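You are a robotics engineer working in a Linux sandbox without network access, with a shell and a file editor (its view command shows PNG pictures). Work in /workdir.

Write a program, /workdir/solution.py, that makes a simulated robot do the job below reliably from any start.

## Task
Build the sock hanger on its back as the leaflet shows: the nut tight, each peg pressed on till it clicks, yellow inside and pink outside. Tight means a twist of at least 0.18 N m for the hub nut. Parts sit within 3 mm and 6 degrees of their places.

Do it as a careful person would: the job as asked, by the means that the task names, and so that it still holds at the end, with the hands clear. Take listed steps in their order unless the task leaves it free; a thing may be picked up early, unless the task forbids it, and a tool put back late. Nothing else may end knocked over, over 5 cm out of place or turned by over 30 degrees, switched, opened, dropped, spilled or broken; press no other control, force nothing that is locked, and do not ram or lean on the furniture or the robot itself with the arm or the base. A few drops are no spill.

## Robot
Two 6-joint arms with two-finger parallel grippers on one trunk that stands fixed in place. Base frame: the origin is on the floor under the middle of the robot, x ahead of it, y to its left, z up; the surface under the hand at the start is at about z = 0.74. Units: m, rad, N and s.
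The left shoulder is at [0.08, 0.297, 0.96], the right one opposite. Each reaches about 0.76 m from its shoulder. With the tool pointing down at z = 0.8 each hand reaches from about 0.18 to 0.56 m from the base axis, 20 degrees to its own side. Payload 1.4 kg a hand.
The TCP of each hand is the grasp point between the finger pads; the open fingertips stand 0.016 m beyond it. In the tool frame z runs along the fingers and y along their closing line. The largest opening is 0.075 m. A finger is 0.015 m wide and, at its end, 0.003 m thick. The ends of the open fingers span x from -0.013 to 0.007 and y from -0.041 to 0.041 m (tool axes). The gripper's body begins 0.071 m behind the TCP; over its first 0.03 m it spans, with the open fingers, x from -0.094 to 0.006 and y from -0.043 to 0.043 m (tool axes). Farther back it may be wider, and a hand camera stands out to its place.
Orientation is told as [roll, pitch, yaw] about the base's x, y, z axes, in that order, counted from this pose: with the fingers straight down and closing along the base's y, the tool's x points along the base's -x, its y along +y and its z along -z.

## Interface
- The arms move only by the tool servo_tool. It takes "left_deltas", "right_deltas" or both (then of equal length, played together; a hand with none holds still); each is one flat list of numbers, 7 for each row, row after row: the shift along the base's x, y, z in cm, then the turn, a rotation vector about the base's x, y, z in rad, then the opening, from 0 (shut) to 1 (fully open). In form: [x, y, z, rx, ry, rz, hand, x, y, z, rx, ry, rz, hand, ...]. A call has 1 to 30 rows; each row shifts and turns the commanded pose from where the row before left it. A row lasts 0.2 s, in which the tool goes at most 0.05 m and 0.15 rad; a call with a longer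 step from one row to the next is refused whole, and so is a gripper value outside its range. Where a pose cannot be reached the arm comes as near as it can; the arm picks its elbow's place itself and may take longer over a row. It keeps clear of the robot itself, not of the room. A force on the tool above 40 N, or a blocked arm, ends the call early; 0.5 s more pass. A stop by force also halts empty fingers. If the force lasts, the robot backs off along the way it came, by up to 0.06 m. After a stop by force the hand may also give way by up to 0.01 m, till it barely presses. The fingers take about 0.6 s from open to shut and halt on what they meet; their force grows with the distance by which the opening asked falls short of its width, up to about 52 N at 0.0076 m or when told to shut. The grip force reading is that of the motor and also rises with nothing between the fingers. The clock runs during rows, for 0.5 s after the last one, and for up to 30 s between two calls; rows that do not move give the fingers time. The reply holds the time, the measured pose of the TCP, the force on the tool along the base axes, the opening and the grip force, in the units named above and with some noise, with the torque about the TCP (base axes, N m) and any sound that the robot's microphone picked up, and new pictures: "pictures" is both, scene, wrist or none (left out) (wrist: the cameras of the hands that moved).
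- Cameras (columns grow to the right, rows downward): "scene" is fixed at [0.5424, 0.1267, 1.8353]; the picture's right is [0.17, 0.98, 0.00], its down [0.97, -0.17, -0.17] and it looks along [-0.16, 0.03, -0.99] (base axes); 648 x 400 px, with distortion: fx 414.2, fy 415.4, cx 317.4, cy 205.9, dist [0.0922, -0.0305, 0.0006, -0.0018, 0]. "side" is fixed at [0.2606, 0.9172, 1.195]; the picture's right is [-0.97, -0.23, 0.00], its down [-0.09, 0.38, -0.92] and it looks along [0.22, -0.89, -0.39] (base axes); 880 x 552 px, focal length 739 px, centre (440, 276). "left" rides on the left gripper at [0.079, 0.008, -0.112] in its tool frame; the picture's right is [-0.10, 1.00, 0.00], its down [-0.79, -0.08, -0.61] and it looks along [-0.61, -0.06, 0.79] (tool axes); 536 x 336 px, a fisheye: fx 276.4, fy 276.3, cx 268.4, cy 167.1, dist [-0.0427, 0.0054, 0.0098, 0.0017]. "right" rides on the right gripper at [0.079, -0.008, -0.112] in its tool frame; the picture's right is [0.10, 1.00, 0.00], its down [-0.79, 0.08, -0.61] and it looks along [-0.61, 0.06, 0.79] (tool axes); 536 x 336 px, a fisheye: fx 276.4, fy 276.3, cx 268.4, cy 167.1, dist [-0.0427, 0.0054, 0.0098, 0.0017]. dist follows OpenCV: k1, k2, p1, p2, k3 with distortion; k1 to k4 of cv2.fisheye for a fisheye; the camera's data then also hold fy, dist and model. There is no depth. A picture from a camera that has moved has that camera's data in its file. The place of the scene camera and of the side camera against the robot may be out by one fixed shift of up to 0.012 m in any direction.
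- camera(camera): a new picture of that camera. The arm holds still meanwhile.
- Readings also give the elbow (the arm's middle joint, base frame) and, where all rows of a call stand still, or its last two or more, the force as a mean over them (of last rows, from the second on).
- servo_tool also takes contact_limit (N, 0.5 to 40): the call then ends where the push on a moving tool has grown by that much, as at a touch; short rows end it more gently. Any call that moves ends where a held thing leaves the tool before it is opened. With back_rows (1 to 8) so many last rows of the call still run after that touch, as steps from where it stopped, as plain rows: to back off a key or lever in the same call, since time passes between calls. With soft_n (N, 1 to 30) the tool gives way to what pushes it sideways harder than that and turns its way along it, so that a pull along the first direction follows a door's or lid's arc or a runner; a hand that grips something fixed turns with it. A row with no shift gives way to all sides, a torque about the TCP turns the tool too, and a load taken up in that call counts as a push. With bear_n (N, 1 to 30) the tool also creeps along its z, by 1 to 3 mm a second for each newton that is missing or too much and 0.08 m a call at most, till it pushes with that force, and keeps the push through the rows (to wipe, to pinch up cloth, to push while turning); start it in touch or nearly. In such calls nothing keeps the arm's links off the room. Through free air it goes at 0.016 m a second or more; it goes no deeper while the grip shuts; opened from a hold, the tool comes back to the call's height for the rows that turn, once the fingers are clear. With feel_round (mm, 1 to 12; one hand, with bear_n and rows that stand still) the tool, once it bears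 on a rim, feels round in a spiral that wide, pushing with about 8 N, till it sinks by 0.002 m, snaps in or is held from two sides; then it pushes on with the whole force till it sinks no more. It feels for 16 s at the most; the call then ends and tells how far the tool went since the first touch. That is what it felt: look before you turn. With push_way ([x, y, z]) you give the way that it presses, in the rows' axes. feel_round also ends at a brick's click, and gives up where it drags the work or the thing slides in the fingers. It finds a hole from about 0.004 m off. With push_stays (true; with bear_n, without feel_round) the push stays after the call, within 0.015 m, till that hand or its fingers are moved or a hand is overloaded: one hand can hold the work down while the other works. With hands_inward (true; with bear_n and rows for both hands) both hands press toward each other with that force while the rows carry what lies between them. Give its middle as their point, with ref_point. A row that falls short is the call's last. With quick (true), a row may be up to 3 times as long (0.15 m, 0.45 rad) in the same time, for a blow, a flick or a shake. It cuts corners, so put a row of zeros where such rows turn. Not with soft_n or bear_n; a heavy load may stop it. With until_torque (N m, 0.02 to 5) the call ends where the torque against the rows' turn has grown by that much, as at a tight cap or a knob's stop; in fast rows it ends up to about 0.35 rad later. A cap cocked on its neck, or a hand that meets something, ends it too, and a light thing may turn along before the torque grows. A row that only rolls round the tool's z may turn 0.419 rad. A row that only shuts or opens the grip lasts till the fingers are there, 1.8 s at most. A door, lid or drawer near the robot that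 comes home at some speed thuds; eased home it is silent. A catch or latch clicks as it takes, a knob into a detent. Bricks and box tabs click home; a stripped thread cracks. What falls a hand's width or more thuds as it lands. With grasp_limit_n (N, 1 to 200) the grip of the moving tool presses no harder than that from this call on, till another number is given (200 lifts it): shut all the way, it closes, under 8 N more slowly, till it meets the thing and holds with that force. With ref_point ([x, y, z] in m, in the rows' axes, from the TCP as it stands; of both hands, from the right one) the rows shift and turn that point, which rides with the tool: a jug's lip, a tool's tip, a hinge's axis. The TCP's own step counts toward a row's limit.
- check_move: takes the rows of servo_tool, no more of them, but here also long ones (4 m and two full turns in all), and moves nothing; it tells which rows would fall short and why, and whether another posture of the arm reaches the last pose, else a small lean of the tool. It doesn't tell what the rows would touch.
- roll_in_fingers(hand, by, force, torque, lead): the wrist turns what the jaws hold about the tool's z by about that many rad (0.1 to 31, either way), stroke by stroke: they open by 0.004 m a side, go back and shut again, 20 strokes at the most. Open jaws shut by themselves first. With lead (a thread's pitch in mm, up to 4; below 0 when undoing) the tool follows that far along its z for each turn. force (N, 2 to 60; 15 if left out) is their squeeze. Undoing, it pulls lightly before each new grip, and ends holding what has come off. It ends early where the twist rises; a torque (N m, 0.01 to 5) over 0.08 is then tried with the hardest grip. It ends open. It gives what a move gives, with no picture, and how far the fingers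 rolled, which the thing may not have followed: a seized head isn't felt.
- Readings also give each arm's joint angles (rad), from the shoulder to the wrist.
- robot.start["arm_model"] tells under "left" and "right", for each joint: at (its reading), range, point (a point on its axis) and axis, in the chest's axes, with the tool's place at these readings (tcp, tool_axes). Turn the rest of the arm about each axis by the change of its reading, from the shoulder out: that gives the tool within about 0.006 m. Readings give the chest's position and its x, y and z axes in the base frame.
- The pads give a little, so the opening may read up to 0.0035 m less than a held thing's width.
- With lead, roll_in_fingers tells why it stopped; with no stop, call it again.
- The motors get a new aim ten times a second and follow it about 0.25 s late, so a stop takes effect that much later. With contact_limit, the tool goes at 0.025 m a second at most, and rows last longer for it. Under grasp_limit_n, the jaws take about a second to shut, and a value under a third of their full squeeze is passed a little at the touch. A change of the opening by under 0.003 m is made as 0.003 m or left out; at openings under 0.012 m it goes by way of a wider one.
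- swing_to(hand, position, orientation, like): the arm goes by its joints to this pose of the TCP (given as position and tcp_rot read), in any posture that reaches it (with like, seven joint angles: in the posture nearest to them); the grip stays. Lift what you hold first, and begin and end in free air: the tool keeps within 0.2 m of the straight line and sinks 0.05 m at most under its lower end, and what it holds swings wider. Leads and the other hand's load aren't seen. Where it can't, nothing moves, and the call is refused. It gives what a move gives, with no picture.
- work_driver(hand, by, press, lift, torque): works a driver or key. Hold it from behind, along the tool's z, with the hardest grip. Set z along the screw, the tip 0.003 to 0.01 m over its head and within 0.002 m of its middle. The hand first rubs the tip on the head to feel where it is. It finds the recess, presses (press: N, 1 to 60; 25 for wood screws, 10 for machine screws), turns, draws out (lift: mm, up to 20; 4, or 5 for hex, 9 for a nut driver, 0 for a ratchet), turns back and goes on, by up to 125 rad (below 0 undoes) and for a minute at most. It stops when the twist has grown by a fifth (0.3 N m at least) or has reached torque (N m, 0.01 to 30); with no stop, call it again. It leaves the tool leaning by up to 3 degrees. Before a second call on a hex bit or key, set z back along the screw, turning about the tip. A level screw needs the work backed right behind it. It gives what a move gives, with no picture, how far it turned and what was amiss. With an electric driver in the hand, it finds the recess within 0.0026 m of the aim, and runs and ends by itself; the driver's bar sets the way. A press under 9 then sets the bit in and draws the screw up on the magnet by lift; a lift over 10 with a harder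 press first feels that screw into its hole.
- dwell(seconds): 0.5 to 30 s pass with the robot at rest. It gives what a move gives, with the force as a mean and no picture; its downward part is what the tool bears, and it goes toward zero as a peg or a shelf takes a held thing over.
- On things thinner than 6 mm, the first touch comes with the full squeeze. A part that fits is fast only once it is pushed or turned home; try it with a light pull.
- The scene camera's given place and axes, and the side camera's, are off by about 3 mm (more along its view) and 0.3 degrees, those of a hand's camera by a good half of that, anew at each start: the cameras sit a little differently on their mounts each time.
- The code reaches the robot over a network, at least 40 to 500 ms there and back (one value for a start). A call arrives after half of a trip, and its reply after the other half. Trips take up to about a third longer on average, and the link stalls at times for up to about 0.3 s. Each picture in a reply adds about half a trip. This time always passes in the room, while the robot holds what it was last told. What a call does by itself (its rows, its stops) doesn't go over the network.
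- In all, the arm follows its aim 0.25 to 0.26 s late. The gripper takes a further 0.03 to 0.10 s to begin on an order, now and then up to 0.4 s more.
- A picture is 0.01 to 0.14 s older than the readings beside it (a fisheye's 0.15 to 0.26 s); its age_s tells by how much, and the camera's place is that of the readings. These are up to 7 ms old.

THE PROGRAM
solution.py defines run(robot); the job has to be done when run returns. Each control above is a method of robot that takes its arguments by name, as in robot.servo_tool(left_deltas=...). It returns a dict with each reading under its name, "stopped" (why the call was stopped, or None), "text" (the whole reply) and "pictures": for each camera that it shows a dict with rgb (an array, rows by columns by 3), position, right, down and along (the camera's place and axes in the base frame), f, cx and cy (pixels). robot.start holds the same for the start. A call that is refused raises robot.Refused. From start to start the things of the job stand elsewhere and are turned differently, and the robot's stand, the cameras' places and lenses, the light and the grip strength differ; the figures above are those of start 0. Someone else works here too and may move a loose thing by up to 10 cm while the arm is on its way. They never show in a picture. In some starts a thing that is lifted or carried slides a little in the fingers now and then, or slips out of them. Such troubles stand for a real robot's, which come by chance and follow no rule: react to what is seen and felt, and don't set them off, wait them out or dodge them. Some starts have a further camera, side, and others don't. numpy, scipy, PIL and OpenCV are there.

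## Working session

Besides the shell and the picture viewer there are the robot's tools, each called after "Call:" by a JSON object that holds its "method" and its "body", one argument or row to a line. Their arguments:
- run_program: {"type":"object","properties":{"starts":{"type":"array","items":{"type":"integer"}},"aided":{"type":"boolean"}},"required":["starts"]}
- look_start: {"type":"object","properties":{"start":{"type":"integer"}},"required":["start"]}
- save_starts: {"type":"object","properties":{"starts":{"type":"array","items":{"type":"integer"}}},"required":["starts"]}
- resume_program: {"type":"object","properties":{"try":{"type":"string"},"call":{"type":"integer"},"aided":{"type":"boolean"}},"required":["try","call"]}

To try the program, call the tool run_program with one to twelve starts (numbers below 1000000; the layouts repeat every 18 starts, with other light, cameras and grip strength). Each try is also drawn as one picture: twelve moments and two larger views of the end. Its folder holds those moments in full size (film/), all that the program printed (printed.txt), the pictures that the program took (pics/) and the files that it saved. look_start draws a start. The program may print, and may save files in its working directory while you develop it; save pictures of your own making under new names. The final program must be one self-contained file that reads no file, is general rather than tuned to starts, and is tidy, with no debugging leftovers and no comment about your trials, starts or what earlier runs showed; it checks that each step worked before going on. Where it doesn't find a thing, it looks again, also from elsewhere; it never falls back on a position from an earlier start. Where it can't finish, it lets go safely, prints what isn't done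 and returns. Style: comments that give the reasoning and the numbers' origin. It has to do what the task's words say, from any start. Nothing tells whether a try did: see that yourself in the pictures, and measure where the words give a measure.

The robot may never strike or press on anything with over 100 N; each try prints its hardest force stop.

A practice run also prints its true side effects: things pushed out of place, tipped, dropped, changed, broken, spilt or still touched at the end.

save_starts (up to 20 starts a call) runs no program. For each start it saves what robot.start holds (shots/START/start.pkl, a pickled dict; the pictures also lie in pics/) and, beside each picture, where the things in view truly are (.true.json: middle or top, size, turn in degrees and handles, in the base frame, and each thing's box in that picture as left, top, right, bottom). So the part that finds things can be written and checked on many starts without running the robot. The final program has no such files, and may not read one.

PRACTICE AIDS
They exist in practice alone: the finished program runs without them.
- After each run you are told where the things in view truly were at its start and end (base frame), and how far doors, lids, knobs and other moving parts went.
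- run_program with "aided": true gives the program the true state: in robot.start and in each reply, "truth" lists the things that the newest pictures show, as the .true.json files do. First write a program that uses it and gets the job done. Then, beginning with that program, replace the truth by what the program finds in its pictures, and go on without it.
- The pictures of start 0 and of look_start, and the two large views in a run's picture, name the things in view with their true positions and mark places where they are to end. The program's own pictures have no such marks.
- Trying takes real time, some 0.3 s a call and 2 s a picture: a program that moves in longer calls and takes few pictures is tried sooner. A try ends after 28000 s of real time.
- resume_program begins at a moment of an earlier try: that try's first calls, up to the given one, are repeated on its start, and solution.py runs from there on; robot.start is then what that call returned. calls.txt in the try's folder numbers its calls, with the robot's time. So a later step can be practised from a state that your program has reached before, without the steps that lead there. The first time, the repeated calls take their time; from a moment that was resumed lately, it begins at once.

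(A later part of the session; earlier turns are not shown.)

Call:
{"method": "run_program", "body": {
  "starts": [128,131,134,136,137,141,135,139,126,130,129,138],
  "aided": false
}}

```text
start 128: the program ran to its end; ended at 1633 s after 858 calls; force stops 0; side effects: none; picture: runs/032_start128/film.png
truly, at the start (base frame, m): hanger hub middle [0.495, -0.012, 0.766], turned 165.0 degrees; hanger arm middle [0.354, 0.235, 0.759], turned 6.0 degrees; hanger arm middle [0.374, 0.175, 0.759], turned 0.0 degrees; hanger arm middle [0.341, -0.163, 0.759], turned -22.0 degrees; hanger arm middle [0.374, -0.225, 0.759], turned 0.0 degrees; hanger hook middle [0.576, -0.265, 0.752], turned -171.0 degrees; clamp disc middle [0.588, 0.273, 0.75], turned 152.0 degrees; hub nut middle [0.533, 0.365, 0.754], turned 95.0 degrees; yellow hanger peg middle [0.37, 0.285, 0.78], turned -90.0 degrees; yellow hanger peg middle [0.43, 0.345, 0.78], turned -90.0 degrees; yellow hanger peg middle [0.37, -0.285, 0.78], turned -90.0 degrees; yellow hanger peg middle [0.43, -0.345, 0.78], turned -90.0 degrees; pink hanger peg middle [0.43, 0.285, 0.78], turned -90.0 degrees; pink hanger peg middle [0.37, 0.345, 0.78], turned -90.0 degrees; pink hanger peg middle [0.43, -0.285, 0.78], turned -90.0 degrees; pink hanger peg middle [0.37, -0.345, 0.78], turned -90.0 degrees
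truly, at the end (base frame, m): hanger hub middle [0.392, 0.024, 0.767], turned -178.0 degrees; hanger arm middle [0.33, -0.043, 0.759], turned -133.0 degrees; hanger arm middle [0.453, 0.092, 0.759], turned 48.0 degrees; hanger arm middle [0.323, 0.085, 0.759], turned 139.0 degrees; hanger arm middle [0.46, -0.036, 0.759], turned -41.0 degrees; hanger hook middle [0.396, -0.047, 0.755], turned -86.0 degrees; clamp disc middle [0.392, 0.025, 0.769], turned 147.0 degrees; hub nut middle [0.392, 0.025, 0.783], turned 125.0 degrees; yellow hanger peg middle [0.455, 0.095, 0.796], turned -132.0 degrees; yellow hanger peg middle [0.321, 0.088, 0.796], turned 138.0 degrees; yellow hanger peg middle [0.328, -0.045, 0.797], turned -133.0 degrees; yellow hanger peg middle [0.463, -0.039, 0.797], turned -42.0 degrees; pink hanger peg middle [0.493, 0.137, 0.797], turned -131.0 degrees; pink hanger peg middle [0.279, 0.125, 0.797], turned 138.0 degrees; pink hanger peg middle [0.505, -0.076, 0.797], turned -42.0 degrees; pink hanger peg middle [0.29, -0.087, 0.797], turned 47.0 degrees
Trying again, since the fingers shut to 0 mm on the white disc.
The sock hanger is built.

start 131: the program ran to its end; ended at 1723 s after 918 calls; force stops 0; side effects: none; picture: runs/032_start131/film.png
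truly, at the start (base frame, m): hanger hub middle [0.531, 0.088, 0.766], turned -89.0 degrees; hanger arm middle [0.389, 0.063, 0.759], turned -85.0 degrees; hanger arm middle [0.474, 0.175, 0.759], turned 0.0 degrees; hanger arm middle [0.549, -0.15, 0.759], turned 10.0 degrees; hanger arm middle [0.382, -0.197, 0.759], turned -86.0 degrees; hanger hook middle [0.605, -0.245, 0.755], turned -90.0 degrees; clamp disc middle [0.6, 0.204, 0.753], turned 5.0 degrees; hub nut middle [0.574, 0.372, 0.754], turned 72.0 degrees; yellow hanger peg middle [0.47, 0.285, 0.78], turned -90.0 degrees; yellow hanger peg middle [0.53, 0.345, 0.78], turned -90.0 degrees; yellow hanger peg middle [0.47, -0.285, 0.78], turned -90.0 degrees; yellow hanger peg middle [0.53, -0.345, 0.78], turned -90.0 degrees; pink hanger peg middle [0.53, 0.285, 0.78], turned -90.0 degrees; pink hanger peg middle [0.47, 0.345, 0.78], turned -90.0 degrees; pink hanger peg middle [0.53, -0.285, 0.78], turned -90.0 degrees; pink hanger peg middle [0.47, -0.345, 0.78], turned -90.0 degrees
truly, at the end (base frame, m): hanger hub middle [0.498, 0.101, 0.767], turned 90.0 degrees; hanger arm middle [0.563, 0.165, 0.759], turned 45.0 degrees; hanger arm middle [0.435, 0.036, 0.759], turned -134.0 degrees; hanger arm middle [0.563, 0.037, 0.759], turned -45.0 degrees; hanger arm middle [0.433, 0.164, 0.759], turned 136.0 degrees; hanger hook middle [0.427, 0.102, 0.755], turned 178.0 degrees; clamp disc middle [0.498, 0.101, 0.769], turned 162.0 degrees; hub nut middle [0.498, 0.101, 0.783], turned 97.0 degrees; yellow hanger peg middle [0.566, 0.034, 0.796], turned 135.0 degrees; yellow hanger peg middle [0.432, 0.033, 0.797], turned 47.0 degrees; yellow hanger peg middle [0.565, 0.168, 0.797], turned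 -135.0 degrees; yellow hanger peg middle [0.431, 0.167, 0.796], turned -44.0 degrees; pink hanger peg middle [0.39, 0.206, 0.797], turned 136.0 degrees; pink hanger peg middle [0.605, 0.207, 0.797], turned -136.0 degrees; pink hanger peg middle [0.393, -0.007, 0.797], turned -134.0 degrees; pink hanger peg middle [0.606, -0.005, 0.796], turned 136.0 degrees
The sock hanger is built.

start 134: the program ran to its end; ended at 1306 s after 792 calls; force stops 0; side effects: none; picture: runs/032_start134/film.png
truly, at the start (base frame, m): hanger hub middle [0.469, -0.157, 0.766], turned -92.0 degrees; hanger arm middle [0.347, 0.087, 0.759], turned -176.0 degrees; hanger arm middle [0.424, 0.125, 0.759], turned 0.0 degrees; hanger arm middle [0.424, -0.225, 0.759], turned 0.0 degrees; hanger arm middle [0.339, -0.117, 0.759], turned -86.0 degrees; hanger hook middle [0.555, -0.295, 0.755], turned -90.0 degrees; clamp disc middle [0.555, 0.165, 0.753], turned -90.0 degrees; hub nut middle [0.443, 0.367, 0.75], turned -17.0 degrees; yellow hanger peg middle [0.42, 0.235, 0.78], turned -90.0 degrees; yellow hanger peg middle [0.48, 0.295, 0.78], turned -90.0 degrees; yellow hanger peg middle [0.42, -0.335, 0.78], turned -90.0 degrees; yellow hanger peg middle [0.48, -0.395, 0.78], turned -90.0 degrees; pink hanger peg middle [0.48, 0.235, 0.78], turned -90.0 degrees; pink hanger peg middle [0.42, 0.295, 0.78], turned -90.0 degrees; pink hanger peg middle [0.48, -0.335, 0.78], turned -90.0 degrees; pink hanger peg middle [0.42, -0.395, 0.78], turned -90.0 degrees
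truly, at the end (base frame, m): hanger hub middle [0.449, -0.07, 0.767], turned 89.0 degrees; hanger arm middle [0.514, -0.006, 0.759], turned 44.0 degrees; hanger arm middle [0.384, -0.133, 0.759], turned -135.0 degrees; hanger arm middle [0.385, -0.004, 0.759], turned 135.0 degrees; hanger arm middle [0.512, -0.134, 0.759], turned -46.0 degrees; hanger hook middle [0.377, -0.069, 0.755], turned 179.0 degrees; clamp disc middle [0.449, -0.07, 0.769], turned 48.0 degrees; hub nut middle [0.449, -0.07, 0.783], turned 82.0 degrees; yellow hanger peg middle [0.515, -0.137, 0.796], turned 134.0 degrees; yellow hanger peg middle [0.381, -0.136, 0.797], turned 44.0 degrees; yellow hanger peg middle [0.517, -0.003, 0.797], turned 44.0 degrees; yellow hanger peg middle [0.382, -0.002, 0.796], turned 134.0 degrees; pink hanger peg middle [0.343, 0.038, 0.796], turned -45.0 degrees; pink hanger peg middle [0.342, -0.175, 0.797], turned 44.0 degrees; pink hanger peg middle [0.557, 0.036, 0.797], turned 44.0 degrees; pink hanger peg middle [0.554, -0.177, 0.797], turned -45.0 degrees
The sock hanger is built.

start 136: the program ran to its end; ended at 1436 s after 788 calls; force stops 0; side effects: none; picture: runs/032_start136/film.png
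truly, at the start (base frame, m): hanger hub middle [0.308, 0.081, 0.766], turned -13.0 degrees; hanger arm middle [0.374, 0.275, 0.759], turned 0.0 degrees; hanger arm middle [0.374, 0.225, 0.759], turned 0.0 degrees; hanger arm middle [0.298, -0.105, 0.759], turned -172.0 degrees; hanger arm middle [0.454, -0.097, 0.759], turned 31.0 degrees; hanger hook middle [0.532, -0.213, 0.755], turned -175.0 degrees; clamp disc middle [0.505, 0.265, 0.753], turned -90.0 degrees; hub nut middle [0.47, 0.466, 0.751], turned -120.0 degrees; yellow hanger peg middle [0.37, 0.335, 0.78], turned -90.0 degrees; yellow hanger peg middle [0.43, 0.395, 0.78], turned -90.0 degrees; yellow hanger peg middle [0.37, -0.235, 0.78], turned -90.0 degrees; yellow hanger peg middle [0.43, -0.295, 0.78], turned -90.0 degrees; pink hanger peg middle [0.43, 0.335, 0.78], turned -90.0 degrees; pink hanger peg middle [0.37, 0.395, 0.78], turned -90.0 degrees; pink hanger peg middle [0.43, -0.235, 0.78], turned -90.0 degrees; pink hanger peg middle [0.37, -0.295, 0.78], turned -90.0 degrees
truly, at the end (base frame, m): hanger hub middle [0.396, 0.048, 0.767], turned -1.0 degrees; hanger arm middle [0.46, -0.017, 0.759], turned -46.0 degrees; hanger arm middle [0.331, -0.016, 0.759], turned -136.0 degrees; hanger arm middle [0.333, 0.114, 0.759], turned 134.0 degrees; hanger arm middle [0.461, 0.112, 0.759], turned 44.0 degrees; hanger hook middle [0.396, 0.12, 0.755], turned 90.0 degrees; clamp disc middle [0.397, 0.048, 0.769], turned 137.0 degrees; hub nut middle [0.396, 0.048, 0.783], turned -53.0 degrees; yellow hanger peg middle [0.463, -0.02, 0.797], turned 135.0 degrees; yellow hanger peg middle [0.328, -0.018, 0.797], turned 43.0 degrees; yellow hanger peg middle [0.33, 0.116, 0.796], turned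 134.0 degrees; yellow hanger peg middle [0.464, 0.114, 0.797], turned -136.0 degrees; pink hanger peg middle [0.502, -0.06, 0.796], turned 135.0 degrees; pink hanger peg middle [0.504, 0.153, 0.797], turned 44.0 degrees; pink hanger peg middle [0.288, -0.057, 0.797], turned -136.0 degrees; pink hanger peg middle [0.291, 0.157, 0.796], turned 134.0 degrees
The sock hanger is built.

start 137: the program ran to its end; ended at 1569 s after 866 calls; force stops 0; side effects: none; picture: runs/032_start137/film.png
truly, at the start (base frame, m): hanger hub middle [0.441, 0.055, 0.766], turned 122.0 degrees; hanger arm middle [0.274, 0.105, 0.759], turned -128.0 degrees; hanger arm middle [0.374, 0.225, 0.759], turned 0.0 degrees; hanger arm middle [0.282, -0.195, 0.759], turned -50.0 degrees; hanger arm middle [0.282, -0.023, 0.759], turned 140.0 degrees; hanger hook middle [0.508, -0.143, 0.755], turned -88.0 degrees; clamp disc middle [0.505, 0.265, 0.753], turned -90.0 degrees; hub nut middle [0.309, 0.374, 0.754], turned 102.0 degrees; yellow hanger peg middle [0.37, 0.335, 0.78], turned -90.0 degrees; yellow hanger peg middle [0.43, 0.395, 0.78], turned -90.0 degrees; yellow hanger peg middle [0.37, -0.235, 0.78], turned -90.0 degrees; yellow hanger peg middle [0.43, -0.295, 0.78], turned -90.0 degrees; pink hanger peg middle [0.43, 0.335, 0.78], turned -90.0 degrees; pink hanger peg middle [0.37, 0.395, 0.78], turned -90.0 degrees; pink hanger peg middle [0.43, -0.235, 0.78], turned -90.0 degrees; pink hanger peg middle [0.37, -0.295, 0.78], turned -90.0 degrees
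truly, at the end (base frame, m): hanger hub middle [0.414, -0.032, 0.767], turned 89.0 degrees; hanger arm middle [0.476, -0.098, 0.759], turned -47.0 degrees; hanger arm middle [0.351, 0.034, 0.759], turned 133.0 degrees; hanger arm middle [0.479, 0.032, 0.759], turned 44.0 degrees; hanger arm middle [0.348, -0.095, 0.759], turned -136.0 degrees; hanger hook middle [0.342, -0.03, 0.755], turned 179.0 degrees; clamp disc middle [0.414, -0.031, 0.769], turned 126.0 degrees; hub nut middle [0.414, -0.032, 0.783], turned 8.0 degrees; yellow hanger peg middle [0.482, 0.034, 0.797], turned 45.0 degrees; yellow hanger peg middle [0.479, -0.101, 0.796], turned 133.0 degrees; yellow hanger peg middle [0.349, 0.037, 0.796], turned 133.0 degrees; yellow hanger peg middle [0.345, -0.098, 0.797], turned -136.0 degrees; pink hanger peg middle [0.517, -0.142, 0.797], turned 134.0 degrees; pink hanger peg middle [0.522, 0.074, 0.797], turned 43.0 degrees; pink hanger peg middle [0.305, -0.137, 0.797], turned -136.0 degrees; pink hanger peg middle [0.31, 0.077, 0.796], turned 134.0 degrees
Trying again, since the white arm slipped out.
The sock hanger is built.

start 141: the program ran to its end; ended at 1677 s after 830 calls; force stops 0; side effects: none; picture: runs/032_start141/film.png
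truly, at the start (base frame, m): hanger hub middle [0.378, 0.023, 0.766], turned -179.0 degrees; hanger arm middle [0.374, 0.275, 0.759], turned 0.0 degrees; hanger arm middle [0.374, 0.225, 0.759], turned 0.0 degrees; hanger arm middle [0.27, 0.006, 0.758], turned 124.0 degrees; hanger arm middle [0.301, -0.159, 0.759], turned 177.0 degrees; hanger hook middle [0.505, -0.195, 0.755], turned -90.0 degrees; clamp disc middle [0.507, 0.29, 0.753], turned 97.0 degrees; hub nut middle [0.307, 0.423, 0.754], turned -54.0 degrees; yellow hanger peg middle [0.37, 0.335, 0.78], turned -90.0 degrees; yellow hanger peg middle [0.43, 0.395, 0.78], turned -90.0 degrees; yellow hanger peg middle [0.37, -0.235, 0.78], turned -90.0 degrees; yellow hanger peg middle [0.43, -0.295, 0.78], turned -90.0 degrees; pink hanger peg middle [0.43, 0.335, 0.78], turned -90.0 degrees; pink hanger peg middle [0.37, 0.395, 0.78], turned -90.0 degrees; pink hanger peg middle [0.43, -0.235, 0.78], turned -90.0 degrees; pink hanger peg middle [0.37, -0.295, 0.78], turned -90.0 degrees
truly, at the end (base frame, m): hanger hub middle [0.404, -0.006, 0.767], turned 12.0 degrees; hanger arm middle [0.355, -0.083, 0.759], turned -123.0 degrees; hanger arm middle [0.454, 0.069, 0.759], turned 56.0 degrees; hanger arm middle [0.327, 0.043, 0.759], turned 147.0 degrees; hanger arm middle [0.48, -0.055, 0.759], turned -33.0 degrees; hanger hook middle [0.387, 0.063, 0.755], turned 105.0 degrees; clamp disc middle [0.404, -0.006, 0.769], turned 97.0 degrees; hub nut middle [0.404, -0.006, 0.783], turned -162.0 degrees; yellow hanger peg middle [0.324, 0.045, 0.797], turned 146.0 degrees; yellow hanger peg middle [0.456, 0.073, 0.796], turned -124.0 degrees; yellow hanger peg middle [0.353, -0.086, 0.796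], turned -123.0 degrees; yellow hanger peg middle [0.484, -0.057, 0.797], turned -33.0 degrees; pink hanger peg middle [0.487, 0.119, 0.796], turned -123.0 degrees; pink hanger peg middle [0.277, 0.076, 0.797], turned 146.0 degrees; pink hanger peg middle [0.531, -0.088, 0.797], turned -33.0 degrees; pink hanger peg middle [0.322, -0.133, 0.797], turned -123.0 degrees
The sock hanger is built.

start 135: the program ran to its end; ended at 1625 s after 926 calls; force stops 0; side effects: none; picture: runs/032_start135/film.png
truly, at the start (base frame, m): hanger hub middle [0.429, 0.088, 0.766], turned 2.0 degrees; hanger arm middle [0.225, -0.01, 0.759], turned -123.0 degrees; hanger arm middle [0.324, 0.175, 0.759], turned 0.0 degrees; hanger arm middle [0.271, -0.166, 0.759], turned -5.0 degrees; hanger arm middle [0.307, -0.246, 0.759], turned -178.0 degrees; hanger hook middle [0.455, -0.245, 0.755], turned -90.0 degrees; clamp disc middle [0.452, 0.239, 0.753], turned -178.0 degrees; hub nut middle [0.261, 0.303, 0.754], turned -2.0 degrees; yellow hanger peg middle [0.32, 0.285, 0.78], turned -90.0 degrees; yellow hanger peg middle [0.38, 0.345, 0.78], turned -90.0 degrees; yellow hanger peg middle [0.32, -0.285, 0.78], turned -90.0 degrees; yellow hanger peg middle [0.38, -0.345, 0.78], turned -90.0 degrees; pink hanger peg middle [0.38, 0.285, 0.78], turned -90.0 degrees; pink hanger peg middle [0.32, 0.345, 0.78], turned -90.0 degrees; pink hanger peg middle [0.38, -0.285, 0.78], turned -90.0 degrees; pink hanger peg middle [0.32, -0.345, 0.78], turned -90.0 degrees
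truly, at the end (base frame, m): hanger hub middle [0.381, -0.026, 0.767], turned 11.0 degrees; hanger arm middle [0.431, 0.05, 0.759], turned 56.0 degrees; hanger arm middle [0.33, -0.102, 0.759], turned -124.0 degrees; hanger arm middle [0.305, 0.025, 0.759], turned 146.0 degrees; hanger arm middle [0.457, -0.076, 0.759], turned -33.0 degrees; hanger hook middle [0.366, 0.044, 0.755], turned 103.0 degrees; clamp disc middle [0.381, -0.026, 0.769], turned 142.0 degrees; hub nut middle [0.381, -0.026, 0.783], turned -154.0 degrees; yellow hanger peg middle [0.434, 0.053, 0.797], turned -123.0 degrees; yellow hanger peg middle [0.302, 0.027, 0.796], turned 146.0 degrees; yellow hanger peg middle [0.328, -0.105, 0.797], turned -124.0 degrees; yellow hanger peg middle [0.46, -0.078, 0.796], turned -33.0 degrees; pink hanger peg middle [0.465, 0.099, 0.797], turned -123.0 degrees; pink hanger peg middle [0.256, 0.059, 0.796], turned 146.0 degrees; pink hanger peg middle [0.507, -0.109, 0.797], turned -35.0 degrees; pink hanger peg middle [0.296, -0.151, 0.797], turned 56.0 degrees
The sock hanger is built.

start 139: the program ran to its end; ended at 1716 s after 904 calls; force stops 0; side effects: none; picture: runs/032_start139/film.png
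truly, at the start (base frame, m): hanger hub middle [0.377, -0.159, 0.766], turned -108.0 degrees; hanger arm middle [0.227, 0.133, 0.759], turned -160.0 degrees; hanger arm middle [0.324, 0.075, 0.759], turned 0.0 degrees; hanger arm middle [0.291, -0.34, 0.759], turned -168.0 degrees; hanger arm middle [0.235, -0.124, 0.759], turned 166.0 degrees; hanger hook middle [0.455, -0.345, 0.755], turned -90.0 degrees; clamp disc middle [0.455, 0.115, 0.753], turned -90.0 degrees; hub nut middle [0.48, 0.298, 0.754], turned 81.0 degrees; yellow hanger peg middle [0.32, 0.185, 0.78], turned -90.0 degrees; yellow hanger peg middle [0.38, 0.245, 0.78], turned -90.0 degrees; yellow hanger peg middle [0.32, -0.385, 0.78], turned -90.0 degrees; yellow hanger peg middle [0.38, -0.445, 0.78], turned -90.0 degrees; pink hanger peg middle [0.38, 0.185, 0.78], turned -90.0 degrees; pink hanger peg middle [0.32, 0.245, 0.78], turned -90.0 degrees; pink hanger peg middle [0.38, -0.385, 0.78], turned -90.0 degrees; pink hanger peg middle [0.32, -0.445, 0.78], turned -90.0 degrees
truly, at the end (base frame, m): hanger hub middle [0.364, -0.066, 0.767], turned 2.0 degrees; hanger arm middle [0.301, -0.133, 0.759], turned -134.0 degrees; hanger arm middle [0.425, 0.001, 0.759], turned 47.0 degrees; hanger arm middle [0.296, -0.005, 0.759], turned 139.0 degrees; hanger arm middle [0.431, -0.128, 0.759], turned -43.0 degrees; hanger hook middle [0.359, 0.005, 0.755], turned 95.0 degrees; clamp disc middle [0.364, -0.066, 0.769], turned -102.0 degrees; hub nut middle [0.364, -0.066, 0.783], turned 103.0 degrees; yellow hanger peg middle [0.293, -0.003, 0.797], turned -42.0 degrees; yellow hanger peg middle [0.428, 0.003, 0.797], turned -132.0 degrees; yellow hanger peg middle [0.433, -0.13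, 0.796], turned -42.0 degrees; yellow hanger peg middle [0.299, -0.136, 0.797], turned 46.0 degrees; pink hanger peg middle [0.466, 0.044, 0.797], turned -132.0 degrees; pink hanger peg middle [0.251, 0.034, 0.797], turned -42.0 degrees; pink hanger peg middle [0.475, -0.168, 0.796], turned -43.0 degrees; pink hanger peg middle [0.26, -0.176, 0.797], turned -133.0 degrees
Trying again, since the yellow peg slipped out.
Trying again, since the fingers shut to 10 mm on the yellow peg.
The sock hanger is built.

start 126: the program ran to its end; ended at 359 s after 176 calls; force stops 0; side effects: none; picture: runs/032_start126/film.png
truly, at the start (base frame, m): hanger hub middle [0.435, 0.118, 0.766], turned -95.0 degrees; hanger arm middle [0.343, 0.228, 0.759], turned 167.0 degrees; hanger arm middle [0.424, 0.275, 0.759], turned 0.0 degrees; hanger arm middle [0.402, -0.036, 0.759], turned 103.0 degrees; hanger arm middle [0.424, -0.125, 0.759], turned 0.0 degrees; hanger hook middle [0.556, -0.16, 0.755], turned 73.0 degrees; clamp disc middle [0.647, 0.386, 0.746], turned -11.0 degrees; hub nut middle [0.544, 0.386, 0.754], turned -84.0 degrees; yellow hanger peg middle [0.42, 0.385, 0.78], turned -90.0 degrees; yellow hanger peg middle [0.48, 0.445, 0.78], turned -90.0 degrees; yellow hanger peg middle [0.42, -0.185, 0.78], turned -90.0 degrees; yellow hanger peg middle [0.48, -0.245, 0.78], turned -90.0 degrees; pink hanger peg middle [0.48, 0.385, 0.78], turned -90.0 degrees; pink hanger peg middle [0.42, 0.445, 0.78], turned -90.0 degrees; pink hanger peg middle [0.48, -0.185, 0.78], turned -90.0 degrees; pink hanger peg middle [0.42, -0.245, 0.78], turned -90.0 degrees
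truly, at the end (base frame, m): hanger hub middle [0.445, 0.015, 0.766], turned -90.0 degrees; hanger arm middle [0.381, -0.05, 0.759], turned -134.0 degrees; hanger arm middle [0.508, 0.08, 0.759], turned 46.0 degrees; hanger arm middle [0.38, 0.079, 0.759], turned 135.0 degrees; hanger arm middle [0.424, -0.125, 0.759], turned 0.0 degrees; hanger hook middle [0.556, -0.16, 0.755], turned 73.0 degrees; clamp disc middle [0.647, 0.386, 0.746], turned -11.0 degrees; hub nut middle [0.544, 0.386, 0.754], turned -84.0 degrees; yellow hanger peg middle [0.42, 0.385, 0.78], turned -90.0 degrees; yellow hanger peg middle [0.48, 0.445, 0.78], turned -90.0 degrees; yellow hanger peg middle [0.42, -0.185, 0.78], turned -90.0 degrees; yellow hanger peg middle [0.48, -0.245, 0.78], turned -90.0 degrees; pink hanger peg middle [0.48, 0.385, 0.78], turned -90.0 degrees; pink hanger peg middle [0.42, 0.445, 0.78], turned -90.0 degrees; pink hanger peg middle [0.48, -0.185, 0.78], turned -90.0 degrees; pink hanger peg middle [0.42, -0.245, 0.78], turned -90.0 degrees
Trying again, since the teal hook is out of reach.
Trying again, since the teal hook is out of reach.
Trying again, since the teal hook is out of reach.
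Trying again, since the teal hook is out of reach.
Trying again, since the teal hook is out of reach.
Trying again, since the teal hook is out of reach.
Trying again, since the teal hook is out of reach.
Trying again, since the teal hook is out of reach.
Trying again, since the teal hook is out of reach.
Trying again, since the teal hook is out of reach.
Not done: put in the four arms; put in the hook; put on the clamp disc; put on the nut; tighten the nut; press on the yellow pegs; press on the pink pegs; look the hanger over.

start 130: the program ran to its end; ended at 1559 s after 912 calls; force stops 0; side effects: none; picture: runs/032_start130/film.png
truly, at the start (base frame, m): hanger hub middle [0.564, -0.06, 0.766], turned -119.0 degrees; hanger arm middle [0.356, 0.156, 0.746], turned -85.0 degrees; hanger arm middle [0.474, 0.175, 0.759], turned 0.0 degrees; hanger arm middle [0.453, -0.2, 0.759], turned 10.0 degrees; hanger arm middle [0.551, -0.147, 0.759], turned -1.0 degrees; hanger hook middle [0.605, -0.245, 0.755], turned -90.0 degrees; clamp disc middle [0.687, 0.292, 0.75], turned 166.0 degrees; hub nut middle [0.465, 0.417, 0.751], turned 29.0 degrees; yellow hanger peg middle [0.47, 0.285, 0.78], turned -90.0 degrees; yellow hanger peg middle [0.53, 0.345, 0.78], turned -90.0 degrees; yellow hanger peg middle [0.47, -0.285, 0.78], turned -90.0 degrees; yellow hanger peg middle [0.53, -0.345, 0.78], turned -90.0 degrees; pink hanger peg middle [0.53, 0.285, 0.78], turned -90.0 degrees; pink hanger peg middle [0.47, 0.345, 0.78], turned -90.0 degrees; pink hanger peg middle [0.53, -0.285, 0.78], turned -90.0 degrees; pink hanger peg middle [0.47, -0.345, 0.78], turned -90.0 degrees
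truly, at the end (base frame, m): hanger hub middle [0.497, 0.105, 0.767], turned 0.0 degrees; hanger arm middle [0.433, 0.17, 0.759], turned 135.0 degrees; hanger arm middle [0.562, 0.041, 0.759], turned -45.0 degrees; hanger arm middle [0.434, 0.04, 0.759], turned -134.0 degrees; hanger arm middle [0.562, 0.169, 0.759], turned 44.0 degrees; hanger hook middle [0.497, 0.177, 0.755], turned 91.0 degrees; clamp disc middle [0.498, 0.106, 0.769], turned -43.0 degrees; hub nut middle [0.497, 0.105, 0.783], turned -19.0 degrees; yellow hanger peg middle [0.431, 0.037, 0.797], turned 46.0 degrees; yellow hanger peg middle [0.43, 0.172, 0.796], turned -44.0 degrees; yellow hanger peg middle [0.565, 0.038, 0.796], turned 135.0 degrees; yellow hanger peg middle [0.565, 0.172, 0.797], turned -136.0 degrees; pink hanger peg middle [0.391, 0.212, 0.797], turned -45.0 degrees; pink hanger peg middle [0.605, -0.001, 0.797], turned 135.0 degrees; pink hanger peg middle [0.393, -0.003, 0.797], turned 46.0 degrees; pink hanger peg middle [0.605, 0.211, 0.797], turned -136.0 degrees
Trying again, since the teal hub slipped out.
The sock hanger is built.

start 129: the program ran to its end; ended at 562 s after 218 calls; force stops 0; side effects: none; picture: runs/032_start129/film.png
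truly, at the start (base frame, m): hanger hub middle [0.256, 0.032, 0.766], turned 57.0 degrees; hanger arm middle [0.324, 0.225, 0.759], turned 0.0 degrees; hanger arm middle [0.324, 0.175, 0.759], turned 0.0 degrees; hanger arm middle [0.286, -0.169, 0.759], turned 26.0 degrees; hanger arm middle [0.324, -0.225, 0.759], turned 0.0 degrees; hanger hook middle [0.438, -0.159, 0.755], turned 17.0 degrees; clamp disc middle [0.455, 0.215, 0.753], turned -90.0 degrees; hub nut middle [0.31, 0.427, 0.747], turned -176.0 degrees; yellow hanger peg middle [0.32, 0.285, 0.78], turned -90.0 degrees; yellow hanger peg middle [0.38, 0.345, 0.78], turned -90.0 degrees; yellow hanger peg middle [0.32, -0.285, 0.78], turned -90.0 degrees; yellow hanger peg middle [0.38, -0.345, 0.78], turned -90.0 degrees; pink hanger peg middle [0.38, 0.285, 0.78], turned -90.0 degrees; pink hanger peg middle [0.32, 0.345, 0.78], turned -90.0 degrees; pink hanger peg middle [0.38, -0.285, 0.78], turned -90.0 degrees; pink hanger peg middle [0.32, -0.345, 0.78], turned -90.0 degrees
truly, at the end (base frame, m): hanger hub middle [0.349, 0.019, 0.766], turned -89.0 degrees; hanger arm middle [0.325, 0.21, 0.759], turned -20.0 degrees; hanger arm middle [0.286, -0.047, 0.759], turned -134.0 degrees; hanger arm middle [0.415, -0.044, 0.759], turned -44.0 degrees; hanger arm middle [0.282, 0.082, 0.759], turned 137.0 degrees; hanger hook middle [0.438, -0.159, 0.755], turned 17.0 degrees; clamp disc middle [0.455, 0.215, 0.753], turned -90.0 degrees; hub nut middle [0.31, 0.427, 0.747], turned -176.0 degrees; yellow hanger peg middle [0.32, 0.285, 0.78], turned -90.0 degrees; yellow hanger peg middle [0.38, 0.345, 0.78], turned -90.0 degrees; yellow hanger peg middle [0.32, -0.285, 0.78], turned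 -90.0 degrees; yellow hanger peg middle [0.38, -0.345, 0.78], turned -90.0 degrees; pink hanger peg middle [0.38, 0.285, 0.78], turned -90.0 degrees; pink hanger peg middle [0.32, 0.345, 0.78], turned -90.0 degrees; pink hanger peg middle [0.38, -0.285, 0.78], turned -90.0 degrees; pink hanger peg middle [0.32, -0.345, 0.78], turned -90.0 degrees
Trying again, since the white arm is out of reach.
Trying again, since the white arm is out of reach.
Trying again, since the white arm is out of reach.
Trying again, since the white arm is out of reach.
Trying again, since the white arm is out of reach.
Trying again, since the white arm is out of reach.
Trying again, since the white arm is out of reach.
Trying again, since the white arm is out of reach.
Trying again, since the white arm is out of reach.
Not done: put in the four arms; put in the hook; put on the clamp disc; put on the nut; tighten the nut; press on the yellow pegs; press on the pink pegs; look the hanger over.

start 138: the program ran to its end; ended at 1477 s after 854 calls; force stops 0; side effects: none; picture: runs/032_start138/film.png
truly, at the start (base frame, m): hanger hub middle [0.504, 0.146, 0.766], turned -170.0 degrees; hanger arm middle [0.424, 0.275, 0.759], turned 0.0 degrees; hanger arm middle [0.424, 0.225, 0.759], turned 0.0 degrees; hanger arm middle [0.33, 0.124, 0.759], turned 27.0 degrees; hanger arm middle [0.427, -0.177, 0.759], turned -22.0 degrees; hanger hook middle [0.555, -0.195, 0.755], turned -90.0 degrees; clamp disc middle [0.555, 0.265, 0.753], turned -90.0 degrees; hub nut middle [0.49, 0.469, 0.75], turned 93.0 degrees; yellow hanger peg middle [0.42, 0.335, 0.78], turned -90.0 degrees; yellow hanger peg middle [0.48, 0.395, 0.78], turned -90.0 degrees; yellow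 hanger peg middle [0.42, -0.235, 0.78], turned -90.0 degrees; yellow hanger peg middle [0.48, -0.295, 0.78], turned -90.0 degrees; pink hanger peg middle [0.48, 0.335, 0.78], turned -90.0 degrees; pink hanger peg middle [0.42, 0.395, 0.78], turned -90.0 degrees; pink hanger peg middle [0.48, -0.235, 0.78], turned -90.0 degrees; pink hanger peg middle [0.42, -0.295, 0.78], turned -90.0 degrees
truly, at the end (base frame, m): hanger hub middle [0.445, -0.032, 0.767], turned 90.0 degrees; hanger arm middle [0.381, 0.034, 0.759], turned 134.0 degrees; hanger arm middle [0.508, -0.097, 0.759], turned -46.0 degrees; hanger arm middle [0.38, -0.096, 0.759], turned -135.0 degrees; hanger arm middle [0.509, 0.033, 0.759], turned 45.0 degrees; hanger hook middle [0.373, -0.031, 0.755], turned 178.0 degrees; clamp disc middle [0.445, -0.032, 0.769], turned 126.0 degrees; hub nut middle [0.445, -0.032, 0.783], turned 149.0 degrees; yellow hanger peg middle [0.512, 0.035, 0.797], turned -135.0 degrees; yellow hanger peg middle [0.511, -0.1, 0.796], turned 134.0 degrees; yellow hanger peg middle [0.378, 0.036, 0.796], turned 134.0 degrees; yellow hanger peg middle [0.378, -0.099, 0.797], turned -135.0 degrees; pink hanger peg middle [0.55, -0.14, 0.797], turned 135.0 degrees; pink hanger peg middle [0.552, 0.075, 0.797], turned 45.0 degrees; pink hanger peg middle [0.338, -0.139, 0.797], turned -134.0 degrees; pink hanger peg middle [0.339, 0.077, 0.796], turned 134.0 degrees
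The sock hanger is built.
```

```bash
cd /workdir; grep -v "  see\|inhand" runs/032_start126/trace.txt | tail -42 | cut -c1-200; ls runs/032_start126/snap | sort -n | tr '\n' ' '; echo; grep -v "  see\|inhand" runs/032_start129/trace.txt | tail -62 | cut -c1-200;  ls runs/032_start129/snap | sort -n | tr '\n' ' '
```

```text
[40 t98] take teal hub left cost 0.3 at [436.15 117.51 746.98] yaw -5 tilt 0 lean 9 w 16 to [447.55  18.64 747.  ] yaw 0 tilt 0
[49 t115] put_down teal hub [447.55  18.64 747.  ] yaw 0 tilt 0
[55 t126] take white arm left cost 0.9 at [360.68 274.91 746.99] yaw 0 tilt 0 lean 9 w 13 to [464.92  34.09 747.  ] yaw 45 tilt 0
[71 t152] PRESS arm 6 [ 0.28  0.15 12.29]  -> [-1.13 -0.4  -1.35] rot [-0.02  0.22  0.07] depth 10.9 f 4.2 {}
[72 t155] PRESS arm 6 [-1.13 -0.4  -1.35]  -> [-1.06 -0.41 -1.61] rot [-0.02  0.27  0.19] depth 10.6 f 8.2 {}
[76 t160] take white arm right cost 1.2 at [ 305.15 -185.27  740.  ] yaw 93 tilt 0 lean 9 w 13 to [426.91  33.51 746.99] yaw 136 tilt 0
[96 t196] PRESS arm 6 [-0.37  0.06 13.94]  -> [-0.12  0.4  -1.14] rot [-0.16  0.12  0.13] depth 10.8 f 3.5 {}
[97 t199] PRESS arm 6 [-0.12  0.4  -1.14]  -> [-0.79  0.44 -1.53] rot [-0.17  0.13  0.02] depth 10.6 f 7.8 {}
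[101 t203] look_at [0.34 0.23 0.76] 0.21
[104 t215] look_at [0.34 0.23 0.76] 0.21
[106 t219] take white arm left cost 1.5 at [406.48 213.53 746.89] yaw 167 tilt 0 lean 9 w 13 to [427.1   -5.47 747.01] yaw -135 tilt 0
[121 t243] PRESS arm 6 [-0.11 -0.2  12.43]  -> [ 0.76 -0.52 -1.69] rot [-0.46 -0.4   0.1 ] depth 11.3 f 4.1 {}
[122 t246] PRESS arm 6 [ 0.76 -0.52 -1.69]  -> [ 0.98 -0.49 -1.78] rot [-0.35 -0.33  0.08] depth 10.8 f 8.1 {}
[126 t250] look_at [ 0.56 -0.16  0.76] 0.21
[129 t262] MISHAP the teal hook is out of reach
[130 t264] look_at [0.45 0.01 0.77] 0.3
[132 t268] look_at [ 0.56 -0.16  0.76] 0.21
[134 t272] MISHAP the teal hook is out of reach
[135 t275] look_at [0.45 0.01 0.77] 0.3
[137 t278] look_at [ 0.56 -0.16  0.76] 0.21
[139 t282] MISHAP the teal hook is out of reach
[140 t285] look_at [0.45 0.01 0.77] 0.3
[142 t288] look_at [ 0.56 -0.16  0.76] 0.21
[144 t292] MISHAP the teal hook is out of reach
[145 t295] look_at [0.45 0.01 0.77] 0.3
[147 t298] look_at [ 0.56 -0.16  0.76] 0.21
[149 t302] MISHAP the teal hook is out of reach
[150 t304] look_at [0.45 0.01 0.77] 0.3
[152 t308] look_at [ 0.56 -0.16  0.76] 0.21
[154 t312] MISHAP the teal hook is out of reach
[155 t314] look_at [0.45 0.01 0.77] 0.3
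[157 t318] look_at [ 0.56 -0.16  0.76] 0.21
[159 t321] MISHAP the teal hook is out of reach
[160 t324] look_at [0.45 0.01 0.77] 0.3
[162 t327] look_at [ 0.56 -0.16  0.76] 0.21
[164 t332] MISHAP the teal hook is out of reach
[165 t335] look_at [0.45 0.01 0.77] 0.3
[167 t338] look_at [ 0.56 -0.16  0.76] 0.21
[169 t342] MISHAP the teal hook is out of reach
[170 t345] look_at [0.45 0.01 0.77] 0.3
[172 t348] look_at [ 0.56 -0.16  0.76] 0.21
[174 t352] MISHAP the teal hook is out of reach
20.pkl 37.pkl 55.pkl 76.pkl 101.pkl 126.pkl 132.pkl 137.pkl 142.pkl 147.pkl 152.pkl 157.pkl 162.pkl 167.pkl 172.pkl 
[23 t71] look_at [0.26 0.04 0.77] 0.21
[25 t79] take teal hub left cost 0.3 at [260.7   35.8  746.99] yaw 147 tilt 0 lean 9 w 16 to [351.53  23.7  747.  ] yaw -0 tilt 0
[33 t98] put_down teal hub [351.53  23.7  747.  ] yaw -0 tilt 0
[39 t114] look_at [0.33 0.23 0.76] 0.21
[41 t120] take white arm left cost 0.8 at [265.04 228.99 746.97] yaw -0 tilt 0 lean 0 w 13 to [333.79   3.94 746.99] yaw -134 tilt 0
[43 t125] take white arm left cost 0.7 at [265.13 179.14 746.97] yaw -0 tilt 0 lean 0 w 13 to [334.19   3.88 747.  ] yaw -134 tilt 0
[63 t162] PRESS arm 6 [-0.14  0.47 13.8 ]  -> [-0.05  0.31 -1.11] rot [-0.06  0.21  0.08] depth 10.7 f 4.2 {}
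[64 t165] PRESS arm 6 [-0.05  0.31 -1.11]  -> [-0.28  0.43 -1.13] rot [-0.07  0.21  0.13] depth 10.1 f 8.1 {}
[69 t172] look_at [ 0.33 -0.22  0.76] 0.21
[72 t185] take white arm right cost 0.8 at [ 264.23 -221.65  747.02] yaw -0 tilt 0 lean 0 w 13 to [333.61  41.65 747.01] yaw 136 tilt 0
[87 t219] PRESS arm 6 [-0.41  0.2  14.23]  -> [-0.98  0.28 -0.38] rot [0.14 0.2  0.11] depth 10.0 f 4.1 {}
[88 t222] PRESS arm 6 [-0.98  0.28 -0.38]  -> [-1.54  0.21 -0.47] rot [0.14 0.19 0.05] depth 9.4 f 8.3 {}
[93 t229] take white arm right cost 0.9 at [ 232.35 -193.66  747.02] yaw 26 tilt 0 lean 9 w 13 to [373.39   4.01 747.04] yaw -43 tilt 0
[108 t259] PRESS arm 6 [ 0.22 -0.32 13.13]  -> [ 0.9   0.23 -1.37] rot [-0.21 -0.06 -0.15] depth 10.8 f 5.0 {}
[109 t262] PRESS arm 6 [ 0.9   0.23 -1.37]  -> [ 0.49  0.25 -1.31] rot [-0.09  0.11 -0.05] depth 10.3 f 7.7 {}
[113 t268] look_at [ 0.61 -0.13  0.75] 0.21
[115 t274] look_at [ 0.61 -0.13  0.75] 0.21
[117 t278] look_at [ 0.61 -0.13  0.75] 0.27
[119 t284] look_at [ 0.55 -0.08  0.75] 0.27
[121 t289] look_at [ 0.55 -0.24  0.75] 0.27
[123 t295] look_at [ 0.43 -0.08  0.75] 0.27
[125 t300] look_at [ 0.43 -0.24  0.75] 0.27
[127 t306] look_at [0.55 0.08 0.75] 0.27
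[130 t318] look_at [ 0.55 -0.4   0.75] 0.27
[133 t330] look_at [0.43 0.08 0.75] 0.27
[135 t337] look_at [ 0.31 -0.08  0.75] 0.27
[137 t343] look_at [ 0.31 -0.24  0.75] 0.27
[139 t347] look_at [ 0.43 -0.4   0.75] 0.27
[141 t352] look_at [0.31 0.08 0.75] 0.27
[143 t360] look_at [0.32 0.26 0.76] 0.21
[146 t372] MISHAP the white arm is out of reach
[147 t376] look_at [0.35 0.02 0.77] 0.3
[149 t380] look_at [0.32 0.26 0.76] 0.21
[151 t385] MISHAP the white arm is out of reach
[152 t390] look_at [0.35 0.02 0.77] 0.3
[154 t394] look_at [0.32 0.26 0.76] 0.21
[156 t399] look_at [0.32 0.26 0.76] 0.21
[158 t404] MISHAP the white arm is out of reach
[159 t410] look_at [0.35 0.02 0.77] 0.3
[161 t414] look_at [0.32 0.26 0.76] 0.21
[163 t419] MISHAP the white arm is out of reach
[164 t425] look_at [0.35 0.02 0.77] 0.3
[166 t429] look_at [0.32 0.26 0.76] 0.21
[168 t434] MISHAP the white arm is out of reach
[169 t440] look_at [0.35 0.02 0.77] 0.3
[171 t444] look_at [0.32 0.26 0.76] 0.21
[173 t449] MISHAP the white arm is out of reach
[174 t455] look_at [0.35 0.02 0.77] 0.3
[176 t459] look_at [0.32 0.26 0.76] 0.21
[178 t464] MISHAP the white arm is out of reach
[179 t469] look_at [0.35 0.02 0.77] 0.3
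[181 t473] look_at [0.32 0.26 0.76] 0.21
[183 t478] look_at [0.32 0.26 0.76] 0.21
[185 t483] MISHAP the white arm is out of reach
[186 t489] look_at [0.35 0.02 0.77] 0.3
[188 t493] look_at [0.32 0.26 0.76] 0.21
[190 t498] MISHAP the white arm is out of reach
[191 t505] look_at [0.35 0.02 0.77] 0.3
[193 t508] look_at [0.32 0.26 0.76] 0.21
[195 t514] look_at [0.32 0.26 0.76] 0.21
[197 t518] take white arm left cost 12.1 at [258.91 264.71 746.93] yaw -5 tilt 0 lean 9 w 13 to [268.95 234.59 747.  ] yaw -20 tilt 0
[210 t543] put_down white arm [268.95 234.59 747.  ] yaw -20 tilt 0
20.pkl 39.pkl 43.pkl 69.pkl 93.pkl 113.pkl 117.pkl 149.pkl 154.pkl 161.pkl 166.pkl 171.pkl 176.pkl 181.pkl 188.pkl 193.pkl 
```

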